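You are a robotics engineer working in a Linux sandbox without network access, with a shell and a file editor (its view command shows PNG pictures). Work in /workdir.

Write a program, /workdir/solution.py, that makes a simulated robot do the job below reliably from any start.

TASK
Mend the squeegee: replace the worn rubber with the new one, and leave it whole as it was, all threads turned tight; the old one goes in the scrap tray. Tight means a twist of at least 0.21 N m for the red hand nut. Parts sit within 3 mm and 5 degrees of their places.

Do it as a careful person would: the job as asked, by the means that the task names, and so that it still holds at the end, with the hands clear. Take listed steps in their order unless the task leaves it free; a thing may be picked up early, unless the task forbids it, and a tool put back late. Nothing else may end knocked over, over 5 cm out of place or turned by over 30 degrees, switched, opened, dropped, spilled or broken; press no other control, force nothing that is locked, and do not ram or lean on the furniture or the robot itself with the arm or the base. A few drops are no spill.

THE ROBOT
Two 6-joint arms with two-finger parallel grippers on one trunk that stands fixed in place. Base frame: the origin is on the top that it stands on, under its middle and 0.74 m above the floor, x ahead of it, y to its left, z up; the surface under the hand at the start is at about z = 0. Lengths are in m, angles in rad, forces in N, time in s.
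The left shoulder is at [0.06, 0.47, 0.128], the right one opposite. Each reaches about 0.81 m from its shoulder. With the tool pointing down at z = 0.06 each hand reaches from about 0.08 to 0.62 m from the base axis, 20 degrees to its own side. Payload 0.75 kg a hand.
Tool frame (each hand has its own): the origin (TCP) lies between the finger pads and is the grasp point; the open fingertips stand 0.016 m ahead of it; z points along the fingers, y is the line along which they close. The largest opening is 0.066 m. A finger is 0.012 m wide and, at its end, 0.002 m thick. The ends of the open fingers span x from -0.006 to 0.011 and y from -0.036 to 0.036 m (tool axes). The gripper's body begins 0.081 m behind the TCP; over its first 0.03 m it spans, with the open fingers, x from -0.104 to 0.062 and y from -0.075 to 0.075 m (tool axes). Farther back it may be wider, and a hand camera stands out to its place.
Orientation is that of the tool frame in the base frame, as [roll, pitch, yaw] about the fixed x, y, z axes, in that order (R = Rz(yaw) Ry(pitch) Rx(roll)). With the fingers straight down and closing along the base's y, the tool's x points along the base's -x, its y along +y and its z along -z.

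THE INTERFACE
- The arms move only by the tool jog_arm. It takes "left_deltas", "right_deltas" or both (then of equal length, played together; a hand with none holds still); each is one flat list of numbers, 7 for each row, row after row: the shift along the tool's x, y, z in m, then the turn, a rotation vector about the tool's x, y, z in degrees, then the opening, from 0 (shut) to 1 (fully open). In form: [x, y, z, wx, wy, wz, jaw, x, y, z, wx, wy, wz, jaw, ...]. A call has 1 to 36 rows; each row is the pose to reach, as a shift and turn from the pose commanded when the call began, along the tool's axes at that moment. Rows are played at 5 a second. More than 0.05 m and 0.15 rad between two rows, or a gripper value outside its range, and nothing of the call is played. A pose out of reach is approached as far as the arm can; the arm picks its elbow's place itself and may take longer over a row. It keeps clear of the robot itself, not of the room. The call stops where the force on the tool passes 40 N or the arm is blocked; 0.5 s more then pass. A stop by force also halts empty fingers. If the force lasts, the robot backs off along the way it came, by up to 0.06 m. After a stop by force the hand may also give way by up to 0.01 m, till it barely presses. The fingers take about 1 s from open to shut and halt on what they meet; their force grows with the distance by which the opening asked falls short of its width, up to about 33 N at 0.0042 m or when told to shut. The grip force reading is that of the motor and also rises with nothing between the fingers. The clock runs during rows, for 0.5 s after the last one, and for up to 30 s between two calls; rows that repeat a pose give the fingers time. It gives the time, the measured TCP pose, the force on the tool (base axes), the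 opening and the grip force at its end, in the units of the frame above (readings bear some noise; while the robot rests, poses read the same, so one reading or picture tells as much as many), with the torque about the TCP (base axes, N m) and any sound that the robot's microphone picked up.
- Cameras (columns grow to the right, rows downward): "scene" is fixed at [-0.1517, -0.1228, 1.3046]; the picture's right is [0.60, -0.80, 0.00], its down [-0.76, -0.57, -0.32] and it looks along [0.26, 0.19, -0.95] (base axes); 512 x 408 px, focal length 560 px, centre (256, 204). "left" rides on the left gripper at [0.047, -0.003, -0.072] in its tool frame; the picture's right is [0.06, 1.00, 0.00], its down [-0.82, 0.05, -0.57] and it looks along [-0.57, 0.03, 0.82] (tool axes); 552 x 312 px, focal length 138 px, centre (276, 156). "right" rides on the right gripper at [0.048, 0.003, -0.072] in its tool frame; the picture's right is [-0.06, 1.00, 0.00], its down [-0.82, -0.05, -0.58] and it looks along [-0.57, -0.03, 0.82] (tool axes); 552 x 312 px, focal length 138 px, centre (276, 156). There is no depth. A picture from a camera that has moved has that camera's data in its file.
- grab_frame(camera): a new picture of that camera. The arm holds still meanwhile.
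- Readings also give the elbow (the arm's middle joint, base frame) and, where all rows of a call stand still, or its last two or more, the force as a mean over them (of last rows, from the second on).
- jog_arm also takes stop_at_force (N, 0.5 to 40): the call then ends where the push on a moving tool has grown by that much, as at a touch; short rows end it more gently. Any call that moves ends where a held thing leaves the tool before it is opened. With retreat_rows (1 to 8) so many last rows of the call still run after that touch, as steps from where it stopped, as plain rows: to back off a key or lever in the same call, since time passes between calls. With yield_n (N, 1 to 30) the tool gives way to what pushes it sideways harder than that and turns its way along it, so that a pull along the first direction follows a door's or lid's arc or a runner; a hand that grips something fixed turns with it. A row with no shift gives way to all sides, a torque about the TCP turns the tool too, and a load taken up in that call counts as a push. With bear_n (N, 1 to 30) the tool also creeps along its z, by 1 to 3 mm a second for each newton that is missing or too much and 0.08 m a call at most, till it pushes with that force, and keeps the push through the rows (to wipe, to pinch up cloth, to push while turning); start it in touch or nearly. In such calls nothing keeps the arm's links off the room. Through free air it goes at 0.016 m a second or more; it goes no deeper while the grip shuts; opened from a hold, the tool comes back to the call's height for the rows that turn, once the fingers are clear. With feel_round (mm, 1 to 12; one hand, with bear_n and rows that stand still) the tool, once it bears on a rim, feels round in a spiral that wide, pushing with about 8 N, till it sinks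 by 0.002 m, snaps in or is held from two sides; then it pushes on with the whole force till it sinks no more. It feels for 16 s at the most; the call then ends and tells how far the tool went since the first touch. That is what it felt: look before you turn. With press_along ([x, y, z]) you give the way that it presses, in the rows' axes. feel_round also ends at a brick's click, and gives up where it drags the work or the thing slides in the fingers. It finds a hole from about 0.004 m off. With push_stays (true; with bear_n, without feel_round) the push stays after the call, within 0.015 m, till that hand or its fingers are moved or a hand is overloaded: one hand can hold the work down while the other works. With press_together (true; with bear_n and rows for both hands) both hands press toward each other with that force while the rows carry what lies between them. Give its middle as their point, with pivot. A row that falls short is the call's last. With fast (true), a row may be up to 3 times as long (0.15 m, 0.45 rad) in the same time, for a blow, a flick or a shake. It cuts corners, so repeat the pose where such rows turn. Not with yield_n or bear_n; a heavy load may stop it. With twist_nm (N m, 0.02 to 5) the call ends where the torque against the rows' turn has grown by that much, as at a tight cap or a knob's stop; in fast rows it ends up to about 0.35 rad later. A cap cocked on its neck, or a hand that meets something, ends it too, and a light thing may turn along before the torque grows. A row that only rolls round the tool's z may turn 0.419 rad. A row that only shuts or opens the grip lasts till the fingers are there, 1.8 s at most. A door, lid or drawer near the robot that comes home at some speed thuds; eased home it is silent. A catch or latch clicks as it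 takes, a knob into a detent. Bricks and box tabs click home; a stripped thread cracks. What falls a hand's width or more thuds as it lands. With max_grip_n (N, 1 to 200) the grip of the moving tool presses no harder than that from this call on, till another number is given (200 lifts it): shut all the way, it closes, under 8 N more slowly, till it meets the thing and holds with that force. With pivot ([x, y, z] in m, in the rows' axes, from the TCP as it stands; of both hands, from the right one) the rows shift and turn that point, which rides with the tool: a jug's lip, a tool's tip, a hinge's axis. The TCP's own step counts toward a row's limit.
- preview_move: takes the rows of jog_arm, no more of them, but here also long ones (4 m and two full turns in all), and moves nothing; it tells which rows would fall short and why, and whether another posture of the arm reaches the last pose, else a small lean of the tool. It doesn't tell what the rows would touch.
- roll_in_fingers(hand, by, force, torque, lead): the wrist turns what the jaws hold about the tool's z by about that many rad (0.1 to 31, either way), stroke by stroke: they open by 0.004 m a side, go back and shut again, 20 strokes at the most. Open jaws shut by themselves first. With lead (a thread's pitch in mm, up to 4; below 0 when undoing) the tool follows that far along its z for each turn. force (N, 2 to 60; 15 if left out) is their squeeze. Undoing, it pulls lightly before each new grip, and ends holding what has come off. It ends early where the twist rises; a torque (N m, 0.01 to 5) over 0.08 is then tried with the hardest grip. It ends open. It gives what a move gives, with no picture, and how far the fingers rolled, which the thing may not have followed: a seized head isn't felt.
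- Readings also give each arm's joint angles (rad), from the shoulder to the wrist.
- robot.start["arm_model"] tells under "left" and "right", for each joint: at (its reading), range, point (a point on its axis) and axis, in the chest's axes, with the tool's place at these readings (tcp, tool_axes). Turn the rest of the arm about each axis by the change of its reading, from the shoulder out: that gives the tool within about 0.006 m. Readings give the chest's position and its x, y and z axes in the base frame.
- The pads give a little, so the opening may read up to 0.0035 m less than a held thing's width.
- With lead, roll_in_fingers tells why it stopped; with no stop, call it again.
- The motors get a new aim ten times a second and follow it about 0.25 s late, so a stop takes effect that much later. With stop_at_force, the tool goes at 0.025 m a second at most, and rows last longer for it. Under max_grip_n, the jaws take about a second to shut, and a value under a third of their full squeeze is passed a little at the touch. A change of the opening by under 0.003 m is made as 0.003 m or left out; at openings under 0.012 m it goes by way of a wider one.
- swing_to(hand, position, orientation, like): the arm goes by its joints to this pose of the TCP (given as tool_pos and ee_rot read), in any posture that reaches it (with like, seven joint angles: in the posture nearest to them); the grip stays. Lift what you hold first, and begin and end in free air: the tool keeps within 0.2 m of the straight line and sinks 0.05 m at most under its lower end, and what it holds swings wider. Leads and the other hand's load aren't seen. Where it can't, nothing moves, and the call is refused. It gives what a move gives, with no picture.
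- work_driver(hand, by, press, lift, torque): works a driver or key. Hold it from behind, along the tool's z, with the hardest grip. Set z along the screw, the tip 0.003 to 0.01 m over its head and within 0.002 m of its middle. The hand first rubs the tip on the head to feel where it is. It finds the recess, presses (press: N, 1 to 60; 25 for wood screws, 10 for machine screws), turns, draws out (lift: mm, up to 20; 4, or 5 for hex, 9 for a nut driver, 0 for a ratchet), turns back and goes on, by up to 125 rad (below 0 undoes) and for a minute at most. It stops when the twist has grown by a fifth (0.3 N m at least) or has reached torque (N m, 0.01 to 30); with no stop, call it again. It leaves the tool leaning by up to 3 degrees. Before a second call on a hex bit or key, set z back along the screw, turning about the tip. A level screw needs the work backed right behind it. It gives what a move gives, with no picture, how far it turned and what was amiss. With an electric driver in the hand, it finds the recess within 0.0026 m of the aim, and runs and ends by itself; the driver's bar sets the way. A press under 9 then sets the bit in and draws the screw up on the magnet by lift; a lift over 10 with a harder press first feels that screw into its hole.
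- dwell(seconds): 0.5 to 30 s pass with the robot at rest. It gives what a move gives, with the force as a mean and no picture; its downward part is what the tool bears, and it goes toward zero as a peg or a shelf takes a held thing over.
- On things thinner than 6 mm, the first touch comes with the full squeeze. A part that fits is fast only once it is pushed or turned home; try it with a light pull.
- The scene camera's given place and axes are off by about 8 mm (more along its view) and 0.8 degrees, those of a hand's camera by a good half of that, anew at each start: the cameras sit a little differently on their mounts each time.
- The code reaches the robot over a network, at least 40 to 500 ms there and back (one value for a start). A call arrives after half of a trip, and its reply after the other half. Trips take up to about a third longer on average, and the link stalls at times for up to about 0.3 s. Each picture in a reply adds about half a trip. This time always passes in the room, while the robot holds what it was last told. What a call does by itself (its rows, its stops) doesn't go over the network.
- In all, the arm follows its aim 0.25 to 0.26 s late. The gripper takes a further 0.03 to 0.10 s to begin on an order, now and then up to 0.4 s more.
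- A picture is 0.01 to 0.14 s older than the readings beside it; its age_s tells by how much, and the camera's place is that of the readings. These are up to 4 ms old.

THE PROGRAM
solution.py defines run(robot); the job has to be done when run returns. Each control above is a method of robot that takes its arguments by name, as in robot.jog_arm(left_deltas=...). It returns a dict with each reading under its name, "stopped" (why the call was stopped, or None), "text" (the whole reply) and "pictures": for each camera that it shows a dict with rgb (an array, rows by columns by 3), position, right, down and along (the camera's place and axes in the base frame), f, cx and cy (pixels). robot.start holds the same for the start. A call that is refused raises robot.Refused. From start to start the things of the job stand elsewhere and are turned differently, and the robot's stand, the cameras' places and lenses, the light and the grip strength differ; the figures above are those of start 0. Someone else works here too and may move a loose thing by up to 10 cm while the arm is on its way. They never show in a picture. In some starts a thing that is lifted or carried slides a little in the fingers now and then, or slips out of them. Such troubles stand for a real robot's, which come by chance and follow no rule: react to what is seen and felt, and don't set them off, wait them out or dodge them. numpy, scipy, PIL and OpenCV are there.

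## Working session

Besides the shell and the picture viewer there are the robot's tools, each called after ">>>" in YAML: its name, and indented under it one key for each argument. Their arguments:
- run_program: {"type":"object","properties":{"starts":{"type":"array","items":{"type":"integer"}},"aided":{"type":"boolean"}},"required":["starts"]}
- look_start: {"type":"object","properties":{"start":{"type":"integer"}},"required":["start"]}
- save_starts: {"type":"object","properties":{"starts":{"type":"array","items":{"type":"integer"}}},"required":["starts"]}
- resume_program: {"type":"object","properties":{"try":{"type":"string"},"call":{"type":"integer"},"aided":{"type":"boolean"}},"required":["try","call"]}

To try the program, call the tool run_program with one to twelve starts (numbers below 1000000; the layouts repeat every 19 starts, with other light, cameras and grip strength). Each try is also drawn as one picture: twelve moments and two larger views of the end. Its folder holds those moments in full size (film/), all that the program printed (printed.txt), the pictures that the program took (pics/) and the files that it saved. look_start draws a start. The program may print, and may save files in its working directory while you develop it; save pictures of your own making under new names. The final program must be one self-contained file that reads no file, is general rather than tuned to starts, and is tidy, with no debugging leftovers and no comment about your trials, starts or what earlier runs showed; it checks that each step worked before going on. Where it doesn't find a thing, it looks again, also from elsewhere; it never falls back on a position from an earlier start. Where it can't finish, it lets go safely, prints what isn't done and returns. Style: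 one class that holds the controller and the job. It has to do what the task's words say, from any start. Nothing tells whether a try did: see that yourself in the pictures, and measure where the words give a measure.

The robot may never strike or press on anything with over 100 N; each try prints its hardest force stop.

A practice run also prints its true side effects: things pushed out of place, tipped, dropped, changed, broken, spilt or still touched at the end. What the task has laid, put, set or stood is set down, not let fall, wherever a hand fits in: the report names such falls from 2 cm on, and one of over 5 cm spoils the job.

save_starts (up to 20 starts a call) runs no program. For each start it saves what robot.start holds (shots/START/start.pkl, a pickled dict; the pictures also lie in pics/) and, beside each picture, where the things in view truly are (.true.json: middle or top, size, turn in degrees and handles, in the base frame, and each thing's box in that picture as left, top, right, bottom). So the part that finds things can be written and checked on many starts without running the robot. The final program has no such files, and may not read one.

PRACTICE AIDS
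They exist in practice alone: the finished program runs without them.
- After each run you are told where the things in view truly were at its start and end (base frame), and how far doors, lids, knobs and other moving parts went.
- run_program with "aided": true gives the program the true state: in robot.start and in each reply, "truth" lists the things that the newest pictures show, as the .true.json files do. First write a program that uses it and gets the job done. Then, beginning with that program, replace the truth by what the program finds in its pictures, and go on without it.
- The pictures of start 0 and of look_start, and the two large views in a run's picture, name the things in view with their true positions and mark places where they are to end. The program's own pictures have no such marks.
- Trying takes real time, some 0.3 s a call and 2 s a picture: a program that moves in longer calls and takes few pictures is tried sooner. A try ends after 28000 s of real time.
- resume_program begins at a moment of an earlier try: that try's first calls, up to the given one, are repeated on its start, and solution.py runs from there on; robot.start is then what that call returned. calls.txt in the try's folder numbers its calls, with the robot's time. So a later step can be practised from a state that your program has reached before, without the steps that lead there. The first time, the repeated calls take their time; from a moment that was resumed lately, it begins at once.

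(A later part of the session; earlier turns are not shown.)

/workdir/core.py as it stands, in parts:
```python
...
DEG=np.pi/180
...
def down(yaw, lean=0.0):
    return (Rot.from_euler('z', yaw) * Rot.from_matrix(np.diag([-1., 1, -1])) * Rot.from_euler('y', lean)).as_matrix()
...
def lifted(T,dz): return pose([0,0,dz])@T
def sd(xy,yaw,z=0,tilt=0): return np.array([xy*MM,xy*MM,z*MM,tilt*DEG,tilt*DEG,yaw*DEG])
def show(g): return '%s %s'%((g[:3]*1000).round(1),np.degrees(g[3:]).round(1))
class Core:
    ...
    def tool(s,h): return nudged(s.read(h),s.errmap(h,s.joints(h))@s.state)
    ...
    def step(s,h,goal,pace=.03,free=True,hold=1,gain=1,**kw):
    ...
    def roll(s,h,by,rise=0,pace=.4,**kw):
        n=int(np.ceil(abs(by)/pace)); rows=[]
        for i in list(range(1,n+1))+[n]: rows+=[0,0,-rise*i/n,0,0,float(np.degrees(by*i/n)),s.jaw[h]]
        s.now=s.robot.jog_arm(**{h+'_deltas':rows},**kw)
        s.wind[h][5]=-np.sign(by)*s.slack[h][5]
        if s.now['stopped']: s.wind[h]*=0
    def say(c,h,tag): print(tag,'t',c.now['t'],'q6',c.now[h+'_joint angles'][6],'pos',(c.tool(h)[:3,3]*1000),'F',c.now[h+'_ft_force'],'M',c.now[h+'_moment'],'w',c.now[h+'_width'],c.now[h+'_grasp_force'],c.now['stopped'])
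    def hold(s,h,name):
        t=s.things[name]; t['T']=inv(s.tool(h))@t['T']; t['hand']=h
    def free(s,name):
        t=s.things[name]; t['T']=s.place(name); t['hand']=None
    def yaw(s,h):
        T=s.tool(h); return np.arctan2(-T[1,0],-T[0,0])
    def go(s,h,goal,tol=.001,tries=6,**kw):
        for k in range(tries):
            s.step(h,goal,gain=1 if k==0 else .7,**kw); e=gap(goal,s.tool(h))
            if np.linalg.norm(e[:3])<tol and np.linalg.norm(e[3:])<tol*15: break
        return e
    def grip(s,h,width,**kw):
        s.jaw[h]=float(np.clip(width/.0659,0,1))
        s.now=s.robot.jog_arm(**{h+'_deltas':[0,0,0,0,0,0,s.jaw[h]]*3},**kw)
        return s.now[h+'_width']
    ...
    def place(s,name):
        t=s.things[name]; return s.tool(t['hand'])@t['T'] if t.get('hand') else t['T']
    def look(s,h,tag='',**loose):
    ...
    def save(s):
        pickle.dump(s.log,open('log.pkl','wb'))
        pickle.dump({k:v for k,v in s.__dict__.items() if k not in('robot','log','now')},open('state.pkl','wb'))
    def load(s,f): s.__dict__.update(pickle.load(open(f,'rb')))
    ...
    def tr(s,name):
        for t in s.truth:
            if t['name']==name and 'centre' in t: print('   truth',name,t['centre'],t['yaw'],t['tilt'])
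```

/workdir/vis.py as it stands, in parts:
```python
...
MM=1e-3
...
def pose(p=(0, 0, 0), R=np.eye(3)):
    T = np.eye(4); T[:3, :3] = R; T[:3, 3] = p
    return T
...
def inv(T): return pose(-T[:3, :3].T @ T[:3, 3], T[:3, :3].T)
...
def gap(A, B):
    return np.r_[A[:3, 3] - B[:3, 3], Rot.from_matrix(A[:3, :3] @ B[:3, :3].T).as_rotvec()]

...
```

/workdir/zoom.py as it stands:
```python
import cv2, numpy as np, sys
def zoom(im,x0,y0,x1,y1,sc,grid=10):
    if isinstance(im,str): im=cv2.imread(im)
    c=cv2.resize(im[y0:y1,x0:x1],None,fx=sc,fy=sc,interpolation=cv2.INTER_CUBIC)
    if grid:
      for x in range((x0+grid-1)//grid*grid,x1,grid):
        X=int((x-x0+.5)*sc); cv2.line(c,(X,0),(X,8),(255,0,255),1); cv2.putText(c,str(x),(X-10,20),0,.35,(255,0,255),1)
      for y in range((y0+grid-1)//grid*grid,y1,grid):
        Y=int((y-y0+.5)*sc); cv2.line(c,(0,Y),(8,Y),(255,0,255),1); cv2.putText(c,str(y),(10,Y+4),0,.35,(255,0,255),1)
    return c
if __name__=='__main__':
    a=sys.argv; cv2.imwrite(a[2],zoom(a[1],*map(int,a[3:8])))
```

View /workdir/runs/011_start0/m.png

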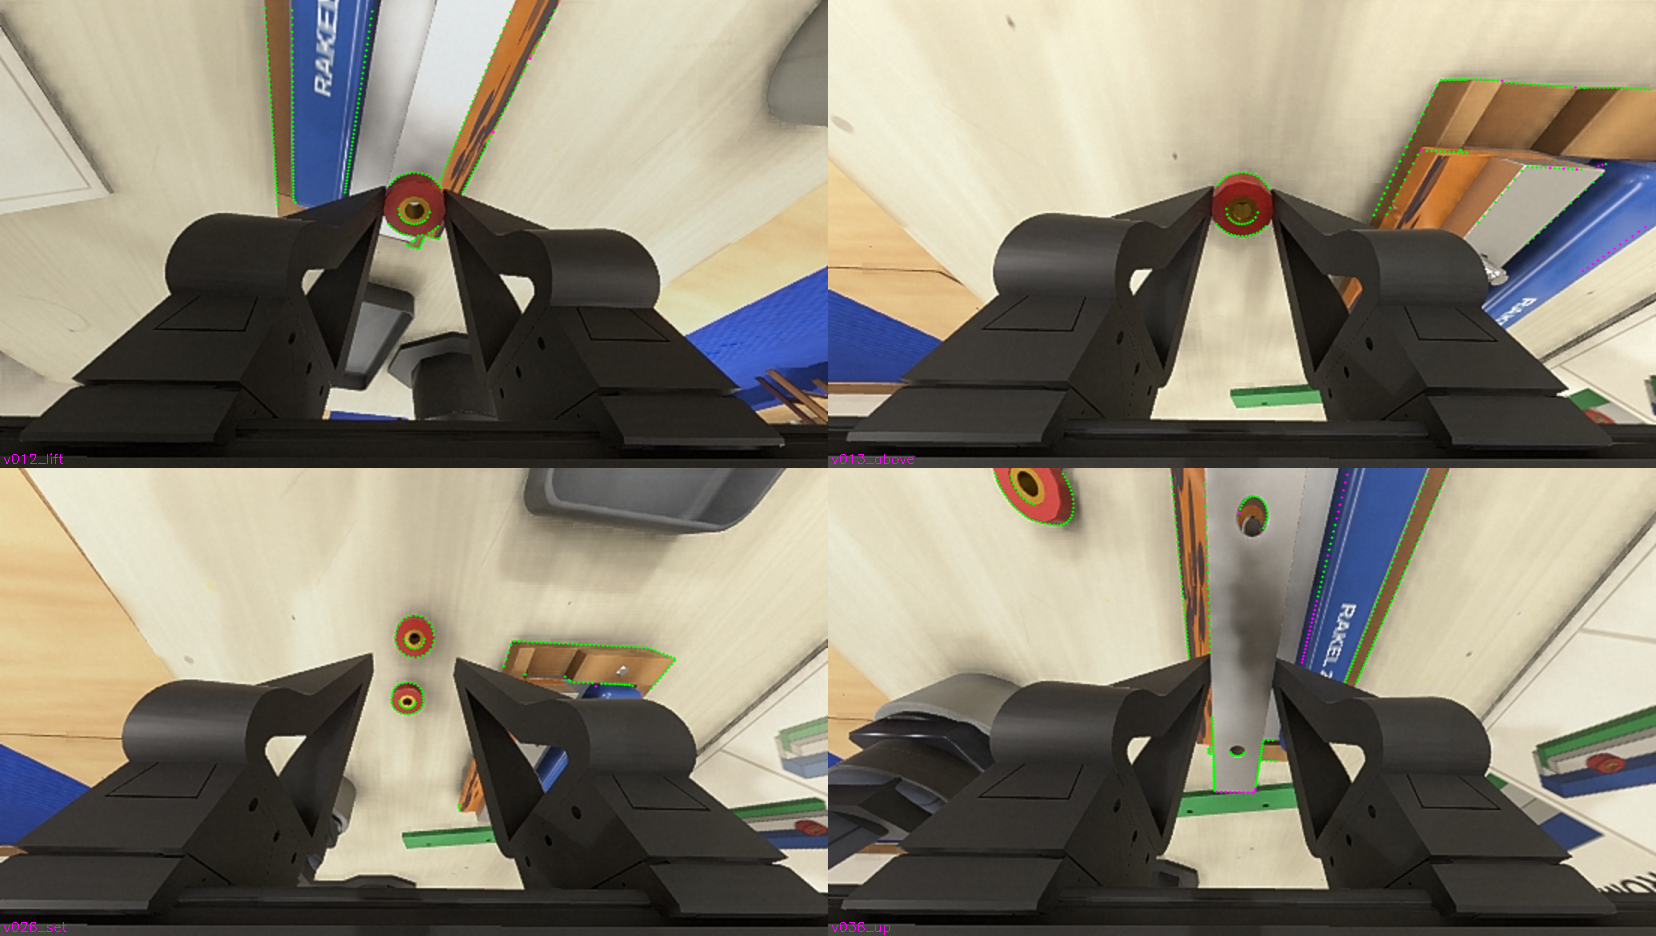

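```bash
cd /workdir && python3 zoom.py runs/011_start0/v036_up.png tmp/z.png 480 0 660 130 5; cat > solution.py <<'E'
import sys; sys.path.insert(0,'/workdir')
from core import *
def run(robot):
    c = Core(robot); c.load('/workdir/runs/011_start0/state.pkl')
    try: job(c,robot)
    finally: c.save()
def job(c,robot):
    h='left'
    def to(T): return T@inv(c.things['bar']['T'])
    for dx,dy in ((0,0),(1,0),(2,0),(-1.5,0),(0,1.5),(0,-2),(-3,0)):
        c.look(h,'re',bar=sd(1,1,1,1))
        H=c.place('handle'); G=H@pose([dx*MM,dy*MM,0])
        c.go(h,to(lifted(G,.056)),tol=.0006); c.look(h,'hover'); H=c.place('handle'); G=H@pose([dx*MM,dy*MM,0]); c.go(h,to(lifted(G,.055)),tol=.0006)
        print('== try',dx,dy)
        for z in (53,51.5,50,48.5,47,45):
            c.step(h,to(lifted(G,z*MM)),free=False); print(z,show(gap(c.place('bar'),H)),c.now[h+'_ft_force'],c.now[h+'_moment'])
            if c.now[h+'_ft_force'][2]>9: break
        c.look(h,'in',bar=sd(1,1,1,2)); print(show(gap(c.place('bar'),c.place('handle'))),show(gap(c.place('handle'),c.place('cradle'))))
        c.step(h,lifted(c.tool(h),.014),pace=.005)
E
```

```text
(no output)
```

>>> resume_program:
  try: "011_start0"
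  call: 204
  aided: true

```text
start 0: the program ran to its end; ended at 485 s after 119 calls; force stops 0; side effects: sq bar is still touched; picture: runs/012_start0/film.png
truly, at the start (base frame, m): new rubber middle [0.221, -0.138, 0.005], turned -168.0 degrees; clamp bar middle [0.23, 0.1, 0.035], turned -90.0 degrees; red hand nut middle [0.23, 0.155, 0.049], turned -90.0 degrees; red hand nut middle [0.23, 0.045, 0.049], turned -90.0 degrees; worn rubber middle [0.218, 0.1, 0.025], turned -90.0 degrees; scrap tray top [0.238, 0.424, 0.004], turned -93.0 degrees; squeegee handle middle [0.26, 0.1, 0.032], turned -90.0 degrees; scrap tray middle [0.238, 0.424, 0.015], turned -93.0 degrees; leaflet middle [0.571, 0.057, 0.133], turned -86.0 degrees
truly, at the end (base frame, m): new rubber middle [0.221, -0.138, 0.005], turned -168.0 degrees; clamp bar middle [0.228, 0.101, 0.072], turned -89.0 degrees; red hand nut middle [0.118, 0.169, 0.008], turned -131.0 degrees; red hand nut middle [0.121, 0.227, 0.008], turned -130.0 degrees; worn rubber middle [0.217, 0.101, 0.025], turned -90.0 degrees; squeegee handle middle [0.259, 0.101, 0.032], turned -90.0 degrees; scrap tray middle [0.238, 0.424, 0.015], turned -93.0 degrees; leaflet middle [0.571, 0.057, 0.133], turned -86.0 degrees; yellow ink tub middle [0.65, -0.49, 0.04], turned -110.0 degrees; blue ink tub middle [0.68, -0.36, 0.04], turned -78.0 degrees
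] [-0.2  0.  -0.3] [1.1, -0.6, 2.1] [0.19, 0.03, -0.02]
45 [-1.4  0.1 44.3] [ 0.2  0.1 -0.2] [-1.5, -0.4, 1.4] [0.06, 0.06, -0.05]
look 12 in [-0.2 -0.1 -0.2] [ 0. -0.  0.]  cradle 45/45 handle 41/78 worn 33/33 bar 104/105 nut1 44/45
[-1.5  0.1 44.2] [ 0.1  0.  -0.2] [0.9 1.4 0. ] [0.  0.  0.5]
look 13 re [ 0.3  0.  -0.1] [-0.  -0.1 -0. ]  cradle 49/49 handle 58/83 worn 35/36 bar 92/108 nut1 48/48
look 14 hover [-0.1 -0.   0.2] [ 0. -0.  0.]  cradle 50/50 handle 63/84 worn 35/36 bar 94/109 nut1 48/48
== try 0 1.5
53 [ 0.1  1.5 54. ] [-0.2 -0.2  0.4] [-0.2, -1.5, 2.7] [0.08, 0.1, -0.05]
51.5 [-0.3  1.4 52. ] [-0.   0.2  0.1] [-3.4, 3.6, 2.6] [0.27, -0.01, 0.03]
50 [ 0.2  0.1 49.8] [-0.2  0.   0.1] [1.0, -0.9, 1.2] [0.08, 0.14, -0.1]
48.5 [-0.1  1.1 48.6] [-0.   0.1  0.1] [0.5, -1.1, 2.0] [-0.02, 0.06, -0.01]
47 [-0.1  1.1 47.5] [-0.1  0.   0. ] [2.1, -2.5, 2.0] [0.08, 0.07, -0.08]
45 [ 0.   1.  45.6] [ 0.2 -0.2  0. ] [0.3, -2.2, 2.3] [0.08, 0.11, -0.08]
look 15 in [-0.3 -0.1 -0.1] [-0.1 -0.  -0. ]  cradle 48/48 handle 44/80 worn 33/34 bar 104/105 nut1 45/45
[-0.2  0.9 45.5] [-0.  -0.1 -0. ] [0.9 1.4 0. ] [0.  0.  0.5]
look 16 re [ 0.2 -0.1 -0.1] [-0.1 -0.  -0. ]  cradle 49/49 handle 58/83 worn 37/37 bar 92/109 nut1 47/47
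look 17 hover [-0.1 -0.   0.2] [0. 0. 0.]  cradle 49/49 handle 59/84 worn 36/36 bar 96/109 nut1 41/41
== try 0 -2
53 [ 1.  -3.6 54.7] [-0.3 -0.3 -0.2] [-0.1, -0.4, 1.6] [0.07, 0.15, 0.16]
51.5 [-0.5 -3.  52.3] [-0.2 -0.  -0.4] [0.1, -3.5, 5.4] [0.44, 0.02, 0.09]
50 [-0.2 -3.1 52. ] [-0.3 -0.  -0.2] [1.3, -2.9, 8.3] [0.32, 0.04, -0.2]
48.5 [-0.1 -3.2 51.9] [-0.6 -0.2 -0.3] [-0.4, -0.8, 11.9] [0.36, -0.01, -0.18]
look 18 in [-0.2  0.  -0.1] [0. 0. 0.]  cradle 48/48 handle 48/82 worn 34/34 bar 97/108 nut1 38/38
[-0.2 -3.  51.8] [ 0.  -0.  -0.2] [ 0.4  1.5 -0. ] [0.  0.  0.3]
look 19 re [ 0.1 -0.1  0. ] [-0. -0. -0.]  cradle 51/51 handle 82/85 worn 38/38 bar 92/115 nut1 39/39
look 20 hover [-0.  -0.1 -0.1] [-0. -0.  0.]  cradle 50/50 handle 57/84 worn 35/35 bar 98/112 nut1 44/46
== try -3 0
53 [-2.6  0.3 52.8] [-0.1 -0.1  0.3] [-0.5, -2.4, 2.1] [0.08, 0.13, -0.05]
51.5 [-3.3  0.3 52.1] [0.1 0.1 0.2] [-5.0, 8.9, 1.4] [0.06, -0.09, 0.09]
50 [-2.6 -0.7 51.7] [-0.2 -0.1  0.1] [0.4, -2.7, 8.4] [0.34, 0.1, 0.11]
48.5 [-2.1 -1.  51.3] [-0.4 -0.3  0.1] [0.6, 3.1, 9.3] [0.15, -0.12, 0.15]
look 21 in [-0.1 -0.1 -0.1] [-0. -0. -0.]  cradle 48/48 handle 44/83 worn 34/34 bar 99/110 nut1 40/41
[-2.3 -0.9 51.5] [ 1.  -0.1  0.2] [ 0.5  1.6 -0. ] [0.  0.  0.3]
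```

View /workdir/tmp/z.png

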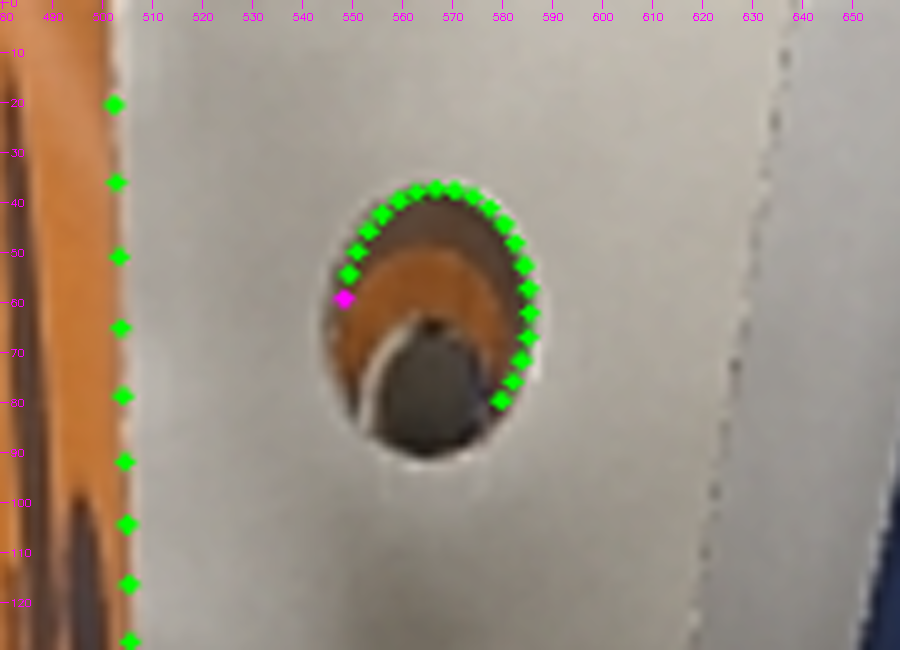

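```bash
cd /workdir && grep -vE "^look" runs/012_start0/printed.txt | head -32
```

```text
== try 0 0
53 [ 0.3 -1.  53.7] [-0.1  0.1 -0.2] [-0.9, -1.5, 2.7] [0.14, 0.03, 0.08]
51.5 [ 0.1 -0.5 51.1] [-0.1  0.1 -0.2] [0.5, -0.8, 1.6] [-0.02, 0.05, -0.03]
50 [ 0.1  0.7 48.7] [ 0.   0.  -0.2] [2.0, -2.3, 0.9] [0.06, 0.11, -0.03]
48.5 [-0.1  1.1 47.4] [0.5 0.  0.3] [-3.1, 7.9, -2.1] [0.06, 0.16, -0.08]
47 [ 0.4 -0.9 47.5] [-0.  -0.2  0.1] [3.0, -6.1, -2.9] [0.13, 0.04, 0.06]
45 [ 0.2 -0.7 44.6] [-0.3 -0.1 -0.2] [0.0, -1.3, 1.6] [0.12, 0.03, 0.05]
[-0.4 -1.  44.6] [-0.2  0.3 -0.2] [0.5 1.5 0. ] [ 0.  -0.   0.3]
== try 1 0
53 [ 0.7 -1.7 54.3] [-0.4  0.   0.1] [0.5, -2.4, 1.6] [0.13, 0.0, -0.16]
51.5 [ 0.5 -0.9 52.6] [-0.1  0.2  0.2] [0.7, -1.2, 2.8] [0.07, 0.15, -0.05]
50 [ 0.7 -0.7 50.4] [-0.3  0.1 -0.1] [-0.2, -2.0, 4.2] [0.03, 0.08, -0.05]
48.5 [ 1.1  0.5 47.9] [ 0.1  0.  -0.1] [-0.6, 0.0, 1.0] [-0.09, 0.07, -0.09]
47 [ 0.8  0.6 46.4] [ 0.4 -0.1  0.3] [0.0, 0.9, 0.7] [0.06, 0.15, -0.11]
45 [-0.  -0.7 44.3] [-0.1  0.2  0.1] [0.3, -2.2, 1.4] [0.1, 0.05, 0.04]
[-0.6 -0.9 44.6] [-0.1  0.4  0. ] [0.8 1.5 0. ] [ 0.  -0.   0.3]
== try 2 0
53 [ 1.9  0.6 53.2] [-0.1 -0.   0.4] [0.4, -1.9, 2.0] [0.08, 0.08, -0.09]
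51.5 [ 1.8  0.7 52.1] [ 0.2 -0.2  0. ] [-3.9, 9.5, 1.7] [-0.15, 0.02, 0.18]
50 [ 1.9  0.5 52.1] [ 0.1  0.1 -0.2] [0.3, -1.2, 8.9] [0.42, 0.03, 0.03]
48.5 [ 2.   0.3 52. ] [ 0.   0.1 -0.2] [0.1, 0.8, 15.5] [0.48, 0.11, -0.16]
[ 1.6  0.2 52. ] [ 0.4  0.2 -0.1] [0.9 1.5 0. ] [ 0.  -0.   0.4]
== try -1.5 0
53 [-0.9 -0.5 53.5] [-0.2  0.1  0.4] [-0.3, -1.5, 1.4] [0.14, 0.03, 0.07]
51.5 [-1.1  0.7 50.1] [ 0.2  0.2 -0.2] [-1.2, 4.1, -0.4] [-0.14, -0.05, 0.1]
50 [-1.2  0.  50.1] [0.  0.1 0. ] [2.7, -6.8, -3.8] [0.07, 0.01, 0.01]
48.5 [-1.  -0.7 48.9] [-0.2 -0.2  0.1] [1.8, -1.5, 3.0] [0.12, 0.12, -0.09]
47 [-1.9 -0.8 47.3] [-0.2  0.  -0.3] [1.1, -0.6, 2.1] [0.19, 0.03, -0.02]
45 [-1.4  0.1 44.3] [ 0.2  0.1 -0.2] [-1.5, -0.4, 1.4] [0.06, 0.06, -0.05]
[-1.5  0.1 44.2] [ 0.1  0.  -0.2] [0.9 1.4 0. ] [0.  0.  0.5]
== try 0 1.5
53 [ 0.1  1.5 54. ] [-0.2 -0.2  0.4] [-0.2, -1.5, 2.7] [0.08, 0.1, -0.05]
```

```bash
cd /workdir && cat > solution.py <<'E'
import sys; sys.path.insert(0,'/workdir')
from core import *
def run(robot):
    c = Core(robot); c.load('/workdir/runs/011_start0/state.pkl')
    try: job(c,robot)
    finally: c.save()
def job(c,robot):
    h='left'
    def to(T,n='bar'): return T@inv(c.things[n]['T'])
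    c.look(h,'re',bar=sd(1,1,1,1))
    G=c.place('handle'); c.go(h,to(lifted(G,.055)),tol=.0006)
    for z in (53,51,49,46,42,37,33,31,29.5,28.5):
        c.step(h,to(lifted(G,z*MM)),free=False); print(z,show(gap(c.place('bar'),G)),c.now[h+'_ft_force'],c.now[h+'_moment'])
    c.grip(h,.045); c.free('bar'); c.step(h,lifted(c.tool(h),.06)); c.look(h,'barin')
    for nut,y in (('nut1',.055),('nut2',-.055)):
        N=c.place(nut)[:3,3]; R=down(-90*DEG)
        c.step(h,pose(N+[0,0,.08],R)); c.go(h,pose(N+[0,0,.04],R)); c.look(h,'nut',**{nut:sd(2,0,0,0)}); N=c.place(nut)[:3,3]
        c.go(h,pose(N+[0,0,.018],R),pace=.01); c.grip(h,0,max_grip_n=25); c.look(h,'got',**{nut:sd(2,0,1,2)}); c.hold(h,nut)
        c.step(h,lifted(c.tool(h),.065))
        G=c.place('handle')@pose([0,y,0])
        c.step(h,pose(G[:3,3]+[0,0,.08],R)); c.roll(h,c.now[h+'_joint angles'][6]-2.9); c.look(h,'over',**{nut:sd(1,0,1,2)})
        def at(z): 
            T=pose((c.place('handle')@pose([0,y,z]))[:3,3],down(c.yaw(h))); T[:3,3]+=c.tool(h)[:3,3]-c.place(nut)[:3,3]; return T
        c.go(h,at(.055),tol=.0006)
        for z in (53,51.5,50,48.5,47,46):
            c.step(h,at(z*MM),free=False); print(z,show(gap(c.place(nut),G))[:18],c.now[h+'_ft_force'],c.now[h+'_moment'])
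        c.look(h,'on',**{nut:sd(1,0,1,2)}); c.tr('red hand nut'); c.free(nut)
        for k in range(8):
            c.roll(h,c.now[h+'_joint angles'][6]+2.9,rise=-.0011,twist_nm=.2); c.say(h,'turn'); stop=c.now['stopped']
            c.look(h,'turn',**{nut:sd(1,0,2,2)}); N=c.place(nut)[:3,3]; print(N*1000); c.tr('red hand nut')
            if stop:
                print(c.now['text'])
                for j in range(6): 
                    c.roll(h,.02); c.say(h,'more')
                    if c.now[h+'_moment'][2]>.45: break
                c.look(h,'turn',**{nut:sd(1,0,2,2)}); c.tr('red hand nut')
                break
            c.grip(h,.042); c.roll(h,c.now[h+'_joint angles'][6]-2.9)
            c.go(h,pose(N+[0,0,.018],down(c.yaw(h))),pace=.01); c.grip(h,0,max_grip_n=25)
        c.grip(h,.042); c.step(h,lifted(c.tool(h),.06))
E
```

```text
(no output)
```

>>> resume_program:
  try: "011_start0"
  call: 204
  aided: true

```text
start 0: the program ran to its end; ended at 661 s after 183 calls; force stops 0; side effects: none; picture: runs/013_start0/film.png
truly, at the start (base frame, m): new rubber middle [0.221, -0.138, 0.005], turned -168.0 degrees; clamp bar middle [0.23, 0.1, 0.035], turned -90.0 degrees; red hand nut middle [0.23, 0.155, 0.049], turned -90.0 degrees; red hand nut middle [0.23, 0.045, 0.049], turned -90.0 degrees; worn rubber middle [0.218, 0.1, 0.025], turned -90.0 degrees; scrap tray top [0.238, 0.424, 0.004], turned -93.0 degrees; squeegee handle middle [0.26, 0.1, 0.032], turned -90.0 degrees; scrap tray middle [0.238, 0.424, 0.015], turned -93.0 degrees; leaflet middle [0.571, 0.057, 0.133], turned -86.0 degrees
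truly, at the end (base frame, m): new rubber middle [0.221, -0.138, 0.005], turned -168.0 degrees; clamp bar middle [0.23, 0.099, 0.035], turned -89.0 degrees; red hand nut middle [0.23, 0.154, 0.049], turned 23.0 degrees; red hand nut middle [0.23, 0.044, 0.049], turned 25.0 degrees; worn rubber middle [0.218, 0.099, 0.024], turned -90.0 degrees; squeegee handle middle [0.26, 0.099, 0.032], turned -90.0 degrees; leaflet middle [0.571, 0.057, 0.133], turned -86.0 degrees; scrap tray middle [0.238, 0.424, 0.015], turned -93.0 degrees; yellow ink tub middle [0.65, -0.49, 0.04], turned -110.0 degrees; blue ink tub middle [0.68, -0.36, 0.04], turned -78.0 degrees
] -160.0 0
turn t 630.3 q6 -2.894 pos [231.7  43.9  61.7] F [-2.3, 2.7, 0.1] M [-0.28, 0.06, 0.17] w 0.0282 21.9 None
look 24 turn [-0.   0.1  0.2] [-0. -0.  0.]  cradle 102/103 handle 72/98 worn 24/32 bar 36/38 nut2 41/42
[231.5  44.   42.4]
   truth red hand nut [0.231, 0.154, 0.05] 23.0 1
   truth red hand nut [0.231, 0.044, 0.05] -130.0 0
turn t 649.0 q6 -0.693 pos [231.6  46.   60.8] F [0.5, 0.2, 0.1] M [0.1, 0.03, -0.44] w 0.0286 23.2 stopped in row 11 (left hand): the torque grew by the amount asked; the commanded pose is now the measured one
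look 25 turn [-0.8 -0.2  0.2] [-0.   0.1  0.1]  cradle 50/50 handle 72/77 worn 36/37 bar 41/43 nut2 44/46
[230.7  44.7  41. ]
   truth red hand nut [0.23, 0.154, 0.049] 24.0 0
   truth red hand nut [0.231, 0.044, 0.049] 26.0 0
t: 649.0
left_tool_pos: [0.2309, 0.0533, 0.0639]
left_ee_rot: [-3.072, 0.007, 1.317]
left_ft_force: [0.5, 0.2, 0.1]
left_moment: [0.1, 0.03, -0.44]
left_width: 0.0286
left_grasp_force: 23.2
left_joint angles: [1.155, 0.433, 0.0, 1.524, 0.063, 1.225, -0.693]
left_elbow: [0.1329, 0.3061, 0.376]
right_tool_pos: [0.2965, -0.3534, 0.2509]
right_ee_rot: [3.124, -0.005, -3.136]
right_ft_force: [0.3, 0.5, 0.4]
right_moment: [0.01, -0.03, 0.01]
right_width: 0.0659
right_grasp_force: 0.1
right_joint angles: [0.445, -0.314, 0.0, 1.822, 0.017, 1.63, 0.442]
right_elbow: [0.0269, -0.4862, 0.4319]
left joints allow a turn about the tool's z of: [2.269, -3.665]
chest position: [-0.0001, 0.0, 0.1278]
chest axes: [[1.0, 0.0, 0.0], [0.0, 1.0, 0.0], [0.0, 0.0, 1.0]]
stopped in row 11 (left hand): the torque grew by the amount asked; the commanded pose is now the measured one
more t 651.1 q6 -0.677 pos [231.2  45.5  60.4] F [-0.5, 1.6, -0.1] M [0.08, 0.15, 0.11] w 0.0282 22.4 None
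more t 652.3 q6 -0.693 pos [231.1  45.4  60.4] F [-0.7, 2.0, 0.6] M [-0.03, -0.11, 0.3] w 0.0282 22.0 None
more t 653.5 q6 -0.717 pos [230.7  45.5  60.4] F [-3.5, 7.0, 0.2] M [-0.13, -0.15, 0.31] w 0.0282 22.5 None
more t 654.7 q6 -0.735 pos [230.6  45.2  60.2] F [-2.0, 1.6, -0.4] M [0.03, -0.07, 0.35] w 0.0282 22.7 None
more t 655.9 q6 -0.754 pos [230.5  45.2  60.2] F [-1.4, 2.8, -0.8] M [0.01, -0.12, 0.37] w 0.0282 21.7 None
more t 657.1 q6 -0.78 pos [230.5  45.2  60.2] F [0.6, -2.2, 0.2] M [0.24, 0.16, 0.35] w 0.0282 22.0 None
look 26 turn [ 0.2 -0.  -0.1] [ 0.   0.1 -0.1]  cradle 47/49 handle 80/80 worn 37/41 bar 42/42 nut2 45/45
   truth red hand nut [0.23, 0.154, 0.049] 23.0 0
   truth red hand nut [0.23, 0.044, 0.049] 25.0 0
```

```bash
cd /workdir && grep -vE "^(look|right|chest|left_(tool|ee|elb|joint|width|grasp))" runs/013_start0/printed.txt | grep -v "0.12., 0.22" | head -60
```

```text
53 [ 0.3 -0.4 53.4] [ 0.1 -0.   0. ] [-1.5, -0.3, 1.8] [0.09, 0.15, 0.14]
51 [ 0.5 -1.  51.1] [-0.1 -0.1  0.1] [0.8, -0.6, 3.2] [0.08, 0.04, 0.02]
49 [-0.8 -0.  48.3] [-0.   0.2 -0.2] [-0.5, -2.0, 2.9] [0.12, -0.02, 0.07]
46 [ 0.4 -0.9 45.6] [-0.1  0.1 -0.2] [-0.1, -0.4, 2.9] [0.05, 0.13, -0.05]
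42 [ 0.5  0.9 40.2] [ 0.4 -0.1  0.4] [1.1, 2.0, 2.0] [-0.05, 0.08, -0.08]
37 [ 0.2  0.  36. ] [ 0.2 -0.  -0.3] [-0.4, -1.9, 2.9] [0.15, 0.03, 0.07]
33 [-0.1 -0.  31.9] [ 0.1  0.1 -0.1] [0.5, -1.9, 2.0] [0.07, 0.15, -0.03]
31 [ 0.1 -0.  30.7] [0.  0.1 0. ] [0.8, -1.3, 1.6] [0.06, 0.11, -0.03]
29.5 [-0.1 -0.  29.2] [0.  0.1 0.3] [0.9, 0.1, 1.9] [0.15, 0.1, -0.09]
28.5 [-0.2  0.2 28.8] [0.1 0.1 0.3] [-1.8, 4.1, 4.1] [-0.21, -0.02, 0.29]
53 [-0.1 -1.5 54.6] [ [1.9, -0.7, 2.3] [0.05, 0.1, -0.06]
51.5 [-1.   0.1 51.1] [ [1.7, 0.0, 3.1] [-0.16, 0.01, -0.04]
50 [-1.5 -0.2 50.8] [ [-1.6, -1.1, 2.3] [0.15, -0.07, 0.06]
48.5 [-0.4 -0.3 48.1] [ [0.1, -1.3, 3.8] [0.16, 0.24, 0.08]
47 [-0.4 -0.3 48. ] [ [2.9, -0.9, 6.9] [0.13, 0.39, -0.01]
46 [-0.1 -0.4 47.7] [ [4.0, -3.1, 10.5] [0.18, 0.25, -0.17]
   truth red hand nut [0.229, 0.156, 0.056] 63.0 0
turn t 398.9 q6 -2.892 pos [229.7 156.1  64.4] F [0.7, -0.4, 8.1] M [0.06, 0.17, 0.13] w 0.0282 22.5 None
[229.9 156.3  46.7]
   truth red hand nut [0.229, 0.156, 0.055] 91.0 0
turn t 416.1 q6 -2.897 pos [230.  156.6  64.2] F [-0.7, -1.3, 4.1] M [0.04, 0.12, 0.07] w 0.0282 22.1 None
[230.  156.4  45.6]
   truth red hand nut [0.229, 0.156, 0.054] 120.0 0
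turn t 431.3 q6 -2.892 pos [230.  155.4  62.2] F [-0.9, 3.5, 0.2] M [-0.24, 0.13, 0.14] w 0.0282 22.1 None
[230.1 155.7  44. ]
   truth red hand nut [0.229, 0.155, 0.053] 148.0 0
turn t 446.1 q6 -2.892 pos [231.5 155.7  61.7] F [-2.4, 2.4, 0.1] M [0.06, -0.07, 0.16] w 0.0282 22.1 None
[230.8 155.7  42.9]
   truth red hand nut [0.231, 0.155, 0.052] 178.0 0
turn t 464.4 q6 -2.896 pos [230.9 155.7  60.1] F [-0.1, -0.4, 1.2] M [0.32, -0.12, 0.09] w 0.0282 22.4 None
[231.  155.8  41.9]
   truth red hand nut [0.231, 0.155, 0.051] -153.0 0
turn t 480.4 q6 -2.899 pos [231.5 155.7  58.3] F [-2.7, 1.3, 0.6] M [0.33, 0.07, 0.17] w 0.0283 22.2 None
[231.1 155.9  40.9]
   truth red hand nut [0.231, 0.156, 0.05] -125.0 0
turn t 496.5 q6 -0.831 pos [230.5 156.   58.1] F [0.9, -0.7, 2.9] M [0.01, 0.1, -0.48] w 0.0285 22.1 stopped in row 11 (left hand): the torque grew by the amount asked; the commanded pose is now the measured one
[230.2 155.9  41. ]
   truth red hand nut [0.23, 0.155, 0.049] 24.0 0
t: 496.5
left_ft_force: [0.9, -0.7, 2.9]
left_moment: [0.01, 0.1, -0.48]
left joints allow a turn about the tool's z of: [2.269, -3.84]
stopped in row 11 (left hand): the torque grew by the amount asked; the commanded pose is now the measured one
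more t 498.8 q6 -0.822 pos [230.2 155.5  57.9] F [-1.8, 2.3, -0.9] M [-0.02, -0.3, 0.24] w 0.0283 21.8 None
more t 499.9 q6 -0.838 pos [230.2 155.7  57.9] F [-2.1, 2.6, -2.0] M [-0.19, 0.02, 0.33] w 0.0283 21.7 None
more t 501.1 q6 -0.853 pos [230.5 155.6  57.9] F [1.2, -3.2, 3.8] M [0.1, 0.24, 0.28] w 0.0283 21.4 None
more t 502.3 q6 -0.871 pos [230.5 155.8  57.9] F [-1.4, 3.3, -1.5] M [-0.19, -0.03, 0.41] w 0.0282 21.5 None
more t 503.5 q6 -0.901 pos [230.7 155.7  57.9] F [0.5, -2.3, 4.4] M [0.25, -0.01, 0.35] w 0.0282 21.0 None
more t 504.7 q6 -0.913 pos [230.7 155.8  57.9] F [-2.8, 3.7, -2.4] M [-0.12, 0.02, 0.5] w 0.0282 21.4 None
   truth red hand nut [0.231, 0.155, 0.049] 23.0 0
53 [-1.4  0.  52.5] [ [-1.7, 0.6, 1.9] [-0.09, -0.14, 0.08]
51.5 [-0.6 -0.4 52.3] [ [0.0, -2.0, 3.1] [0.1, 0.11, 0.09]
50 [-0.3 -0.5 50.3] [ [-0.2, -1.5, 4.0] [0.1, 0.1, 0.09]
48.5 [ 1.1 -0.1 48. ] [ [0.8, 0.4, 4.0] [0.08, 0.33, -0.11]
47 [ 1.3 -0.2 47.8] [ [5.6, -9.5, 2.4] [0.21, 0.15, -0.11]
46 [ 1.3 -0.1 47.8] [ [1.4, 0.1, 7.9] [0.09, -0.11, 0.1]
   truth red hand nut [0.23, 0.156, 0.049] 23.0 0
   truth red hand nut [0.23, 0.046, 0.056] 57.0 0
turn t 549.0 q6 -2.892 pos [229.7  46.2  63.7] F [2.4, -3.3, 7.3] M [-0.06, 0.19, 0.13] w 0.0283 21.9 None
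[230.3  45.2  46.7]
```

```bash
cd /workdir && tail -22 runs/013_start0/calls.txt; head -3 runs/013_start0/calls.txt
```

```text
366 630.3 s jog_arm
367 630.6 s grab_frame
368 632.8 s jog_arm
369 636.8 s jog_arm
370 638.0 s jog_arm
371 639.2 s jog_arm
372 640.4 s jog_arm
373 641.6 s jog_arm
374 642.8 s jog_arm
375 644.0 s jog_arm
376 646.0 s jog_arm
377 649.0 s jog_arm
378 649.3 s grab_frame
379 651.1 s jog_arm
380 652.3 s jog_arm
381 653.5 s jog_arm
382 654.7 s jog_arm
383 655.9 s jog_arm
384 657.1 s jog_arm
385 657.4 s grab_frame
386 659.5 s jog_arm
387 661.1 s jog_arm
1 1.1 s jog_arm
2 1.4 s grab_frame
3 5.1 s jog_arm
```

```bash
cd /workdir && cat > solution.py <<'E'
import sys; sys.path.insert(0,'/workdir')
from core import *
def run(robot):
    c = Core(robot); c.load('/workdir/runs/013_start0/state.pkl')
    job(c,robot)
def job(c,robot):
    h='left'; c.jaw[h]=0
    c.grip(h,0,max_grip_n=200)
    q0=c.now[h+'_joint angles'][6]; tot=0
    def tell():
        t=[t for t in robot.grab_frame(camera=h)['truth'] if 'centre' in t]
        n=[x for x in t if x['name']=='red hand nut' and x['centre'][1]<.1]; H=[x for x in t if 'handle' in x['name']]
        print('%.2f lag %.3f fingers %.0f nut'%(tot,tot-(q0-c.now[h+'_joint angles'][6]),np.degrees(q0-c.now[h+'_joint angles'][6])),n and n[0]['yaw'],H and H[0]['yaw'],'M',c.now[h+'_moment'][2],c.now[h+'_width'],c.now[h+'_grasp_force'],c.now.get('sound'),[l for l in c.now['text'].split('\n') if 'sound' in l or 'hear' in l])
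    for by in [1.,1.]+[.2]*2+[.08]*18+[-.06]*14:
        c.roll(h,by); tot+=by; tell()
E
```

```text
(no output)
```

>>> resume_program:
  try: "013_start0"
  call: 376
  aided: true

```text
start 0: the program ran to its end; ended at 706 s after 73 calls; force stops 0; side effects: sq nut1 is still touched; picture: runs/014_start0/film.png
truly, at the start (base frame, m): new rubber middle [0.221, -0.138, 0.005], turned -168.0 degrees; clamp bar middle [0.23, 0.1, 0.035], turned -90.0 degrees; red hand nut middle [0.23, 0.155, 0.049], turned -90.0 degrees; red hand nut middle [0.23, 0.045, 0.049], turned -90.0 degrees; worn rubber middle [0.218, 0.1, 0.025], turned -90.0 degrees; scrap tray top [0.238, 0.424, 0.004], turned -93.0 degrees; squeegee handle middle [0.26, 0.1, 0.032], turned -90.0 degrees; scrap tray middle [0.238, 0.424, 0.015], turned -93.0 degrees; leaflet middle [0.571, 0.057, 0.133], turned -86.0 degrees
truly, at the end (base frame, m): new rubber middle [0.221, -0.138, 0.005], turned -168.0 degrees; clamp bar middle [0.23, 0.099, 0.035], turned -89.0 degrees; red hand nut middle [0.229, 0.154, 0.049], turned 24.0 degrees; red hand nut middle [0.231, 0.044, 0.049], turned 73.0 degrees; worn rubber middle [0.218, 0.099, 0.025], turned -89.0 degrees; squeegee handle middle [0.26, 0.099, 0.032], turned -89.0 degrees; leaflet middle [0.571, 0.057, 0.133], turned -86.0 degrees; scrap tray middle [0.238, 0.424, 0.015], turned -93.0 degrees; yellow ink tub middle [0.65, -0.49, 0.04], turned -110.0 degrees; blue ink tub middle [0.68, -0.36, 0.04], turned -78.0 degrees
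.00 lag 0.007 fingers 57 nut 173.0 -90.0 M 0.21 0.0282 32.2 None []
2.00 lag 0.003 fingers 114 nut 116.0 -90.0 M 0.15 0.0282 32.1 None []
2.20 lag 0.008 fingers 126 nut 105.0 -90.0 M 0.2 0.0282 32.1 None []
2.40 lag 0.005 fingers 137 nut 93.0 -90.0 M 0.19 0.0282 32.6 None []
2.48 lag 0.010 fingers 142 nut 89.0 -90.0 M 0.19 0.0282 32.6 None []
2.56 lag 0.014 fingers 146 nut 84.0 -90.0 M 0.21 0.0282 32.3 None []
2.64 lag 0.012 fingers 151 nut 80.0 -90.0 M 0.16 0.0282 32.2 None []
2.72 lag 0.003 fingers 156 nut 75.0 -90.0 M 0.08 0.0282 32.3 None []
2.80 lag 0.009 fingers 160 nut 71.0 -90.0 M 0.2 0.028 32.4 None []
2.88 lag 0.009 fingers 164 nut 66.0 -90.0 M 0.19 0.028 32.4 None []
2.96 lag 0.009 fingers 169 nut 62.0 -90.0 M 0.22 0.028 32.3 None []
3.04 lag 0.015 fingers 173 nut 57.0 -90.0 M 0.24 0.028 32.4 None []
3.12 lag 0.012 fingers 178 nut 53.0 -90.0 M 0.25 0.028 32.0 None []
3.20 lag 0.017 fingers 182 nut 49.0 -90.0 M 0.39 0.028 32.3 None []
3.28 lag 0.018 fingers 187 nut 46.0 -90.0 M 0.42 0.028 32.1 None []
3.36 lag 0.021 fingers 191 nut 42.0 -90.0 M 0.48 0.028 32.6 None []
3.44 lag 0.023 fingers 196 nut 39.0 -90.0 M 0.6 0.0282 31.9 None []
3.52 lag 0.029 fingers 200 nut 36.0 -90.0 M 0.7 0.0282 32.8 None []
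3.60 lag 0.027 fingers 205 nut 32.0 -90.0 M 0.78 0.0282 32.4 None []
3.68 lag 0.027 fingers 209 nut 30.0 -90.0 M 0.73 0.0285 32.9 None []
3.76 lag 0.025 fingers 214 nut 30.0 -90.0 M 0.71 0.0286 33.0 None []
3.84 lag 0.021 fingers 219 nut 29.0 -90.0 M 0.51 0.0285 32.6 None []
3.78 lag -0.013 fingers 217 nut 31.0 -89.0 M -0.35 0.0285 32.6 None []
3.72 lag -0.020 fingers 214 nut 31.0 -89.0 M -0.63 0.0285 32.8 None []
3.66 lag -0.019 fingers 211 nut 35.0 -89.0 M -0.54 0.0285 32.3 None []
3.60 lag -0.022 fingers 208 nut 38.0 -89.0 M -0.57 0.0285 32.7 None []
3.54 lag -0.022 fingers 204 nut 41.0 -89.0 M -0.52 0.0285 32.7 None []
3.48 lag -0.014 fingers 200 nut 45.0 -89.0 M -0.42 0.0285 33.3 None []
3.42 lag -0.017 fingers 197 nut 48.0 -89.0 M -0.43 0.0285 33.1 None []
3.36 lag -0.003 fingers 193 nut 52.0 -89.0 M -0.26 0.0285 32.9 None []
3.30 lag -0.006 fingers 189 nut 55.0 -89.0 M -0.19 0.0285 33.2 None []
3.24 lag -0.003 fingers 186 nut 59.0 -89.0 M -0.13 0.0285 33.1 None []
3.18 lag 0.000 fingers 182 nut 63.0 -89.0 M -0.11 0.0285 32.2 None []
3.12 lag -0.008 fingers 179 nut 66.0 -89.0 M -0.14 0.0285 33.0 None []
3.06 lag -0.003 fingers 175 nut 69.0 -89.0 M -0.14 0.0285 32.9 None []
3.00 lag -0.004 fingers 172 nut 73.0 -89.0 M -0.08 0.0285 32.7 None []
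```

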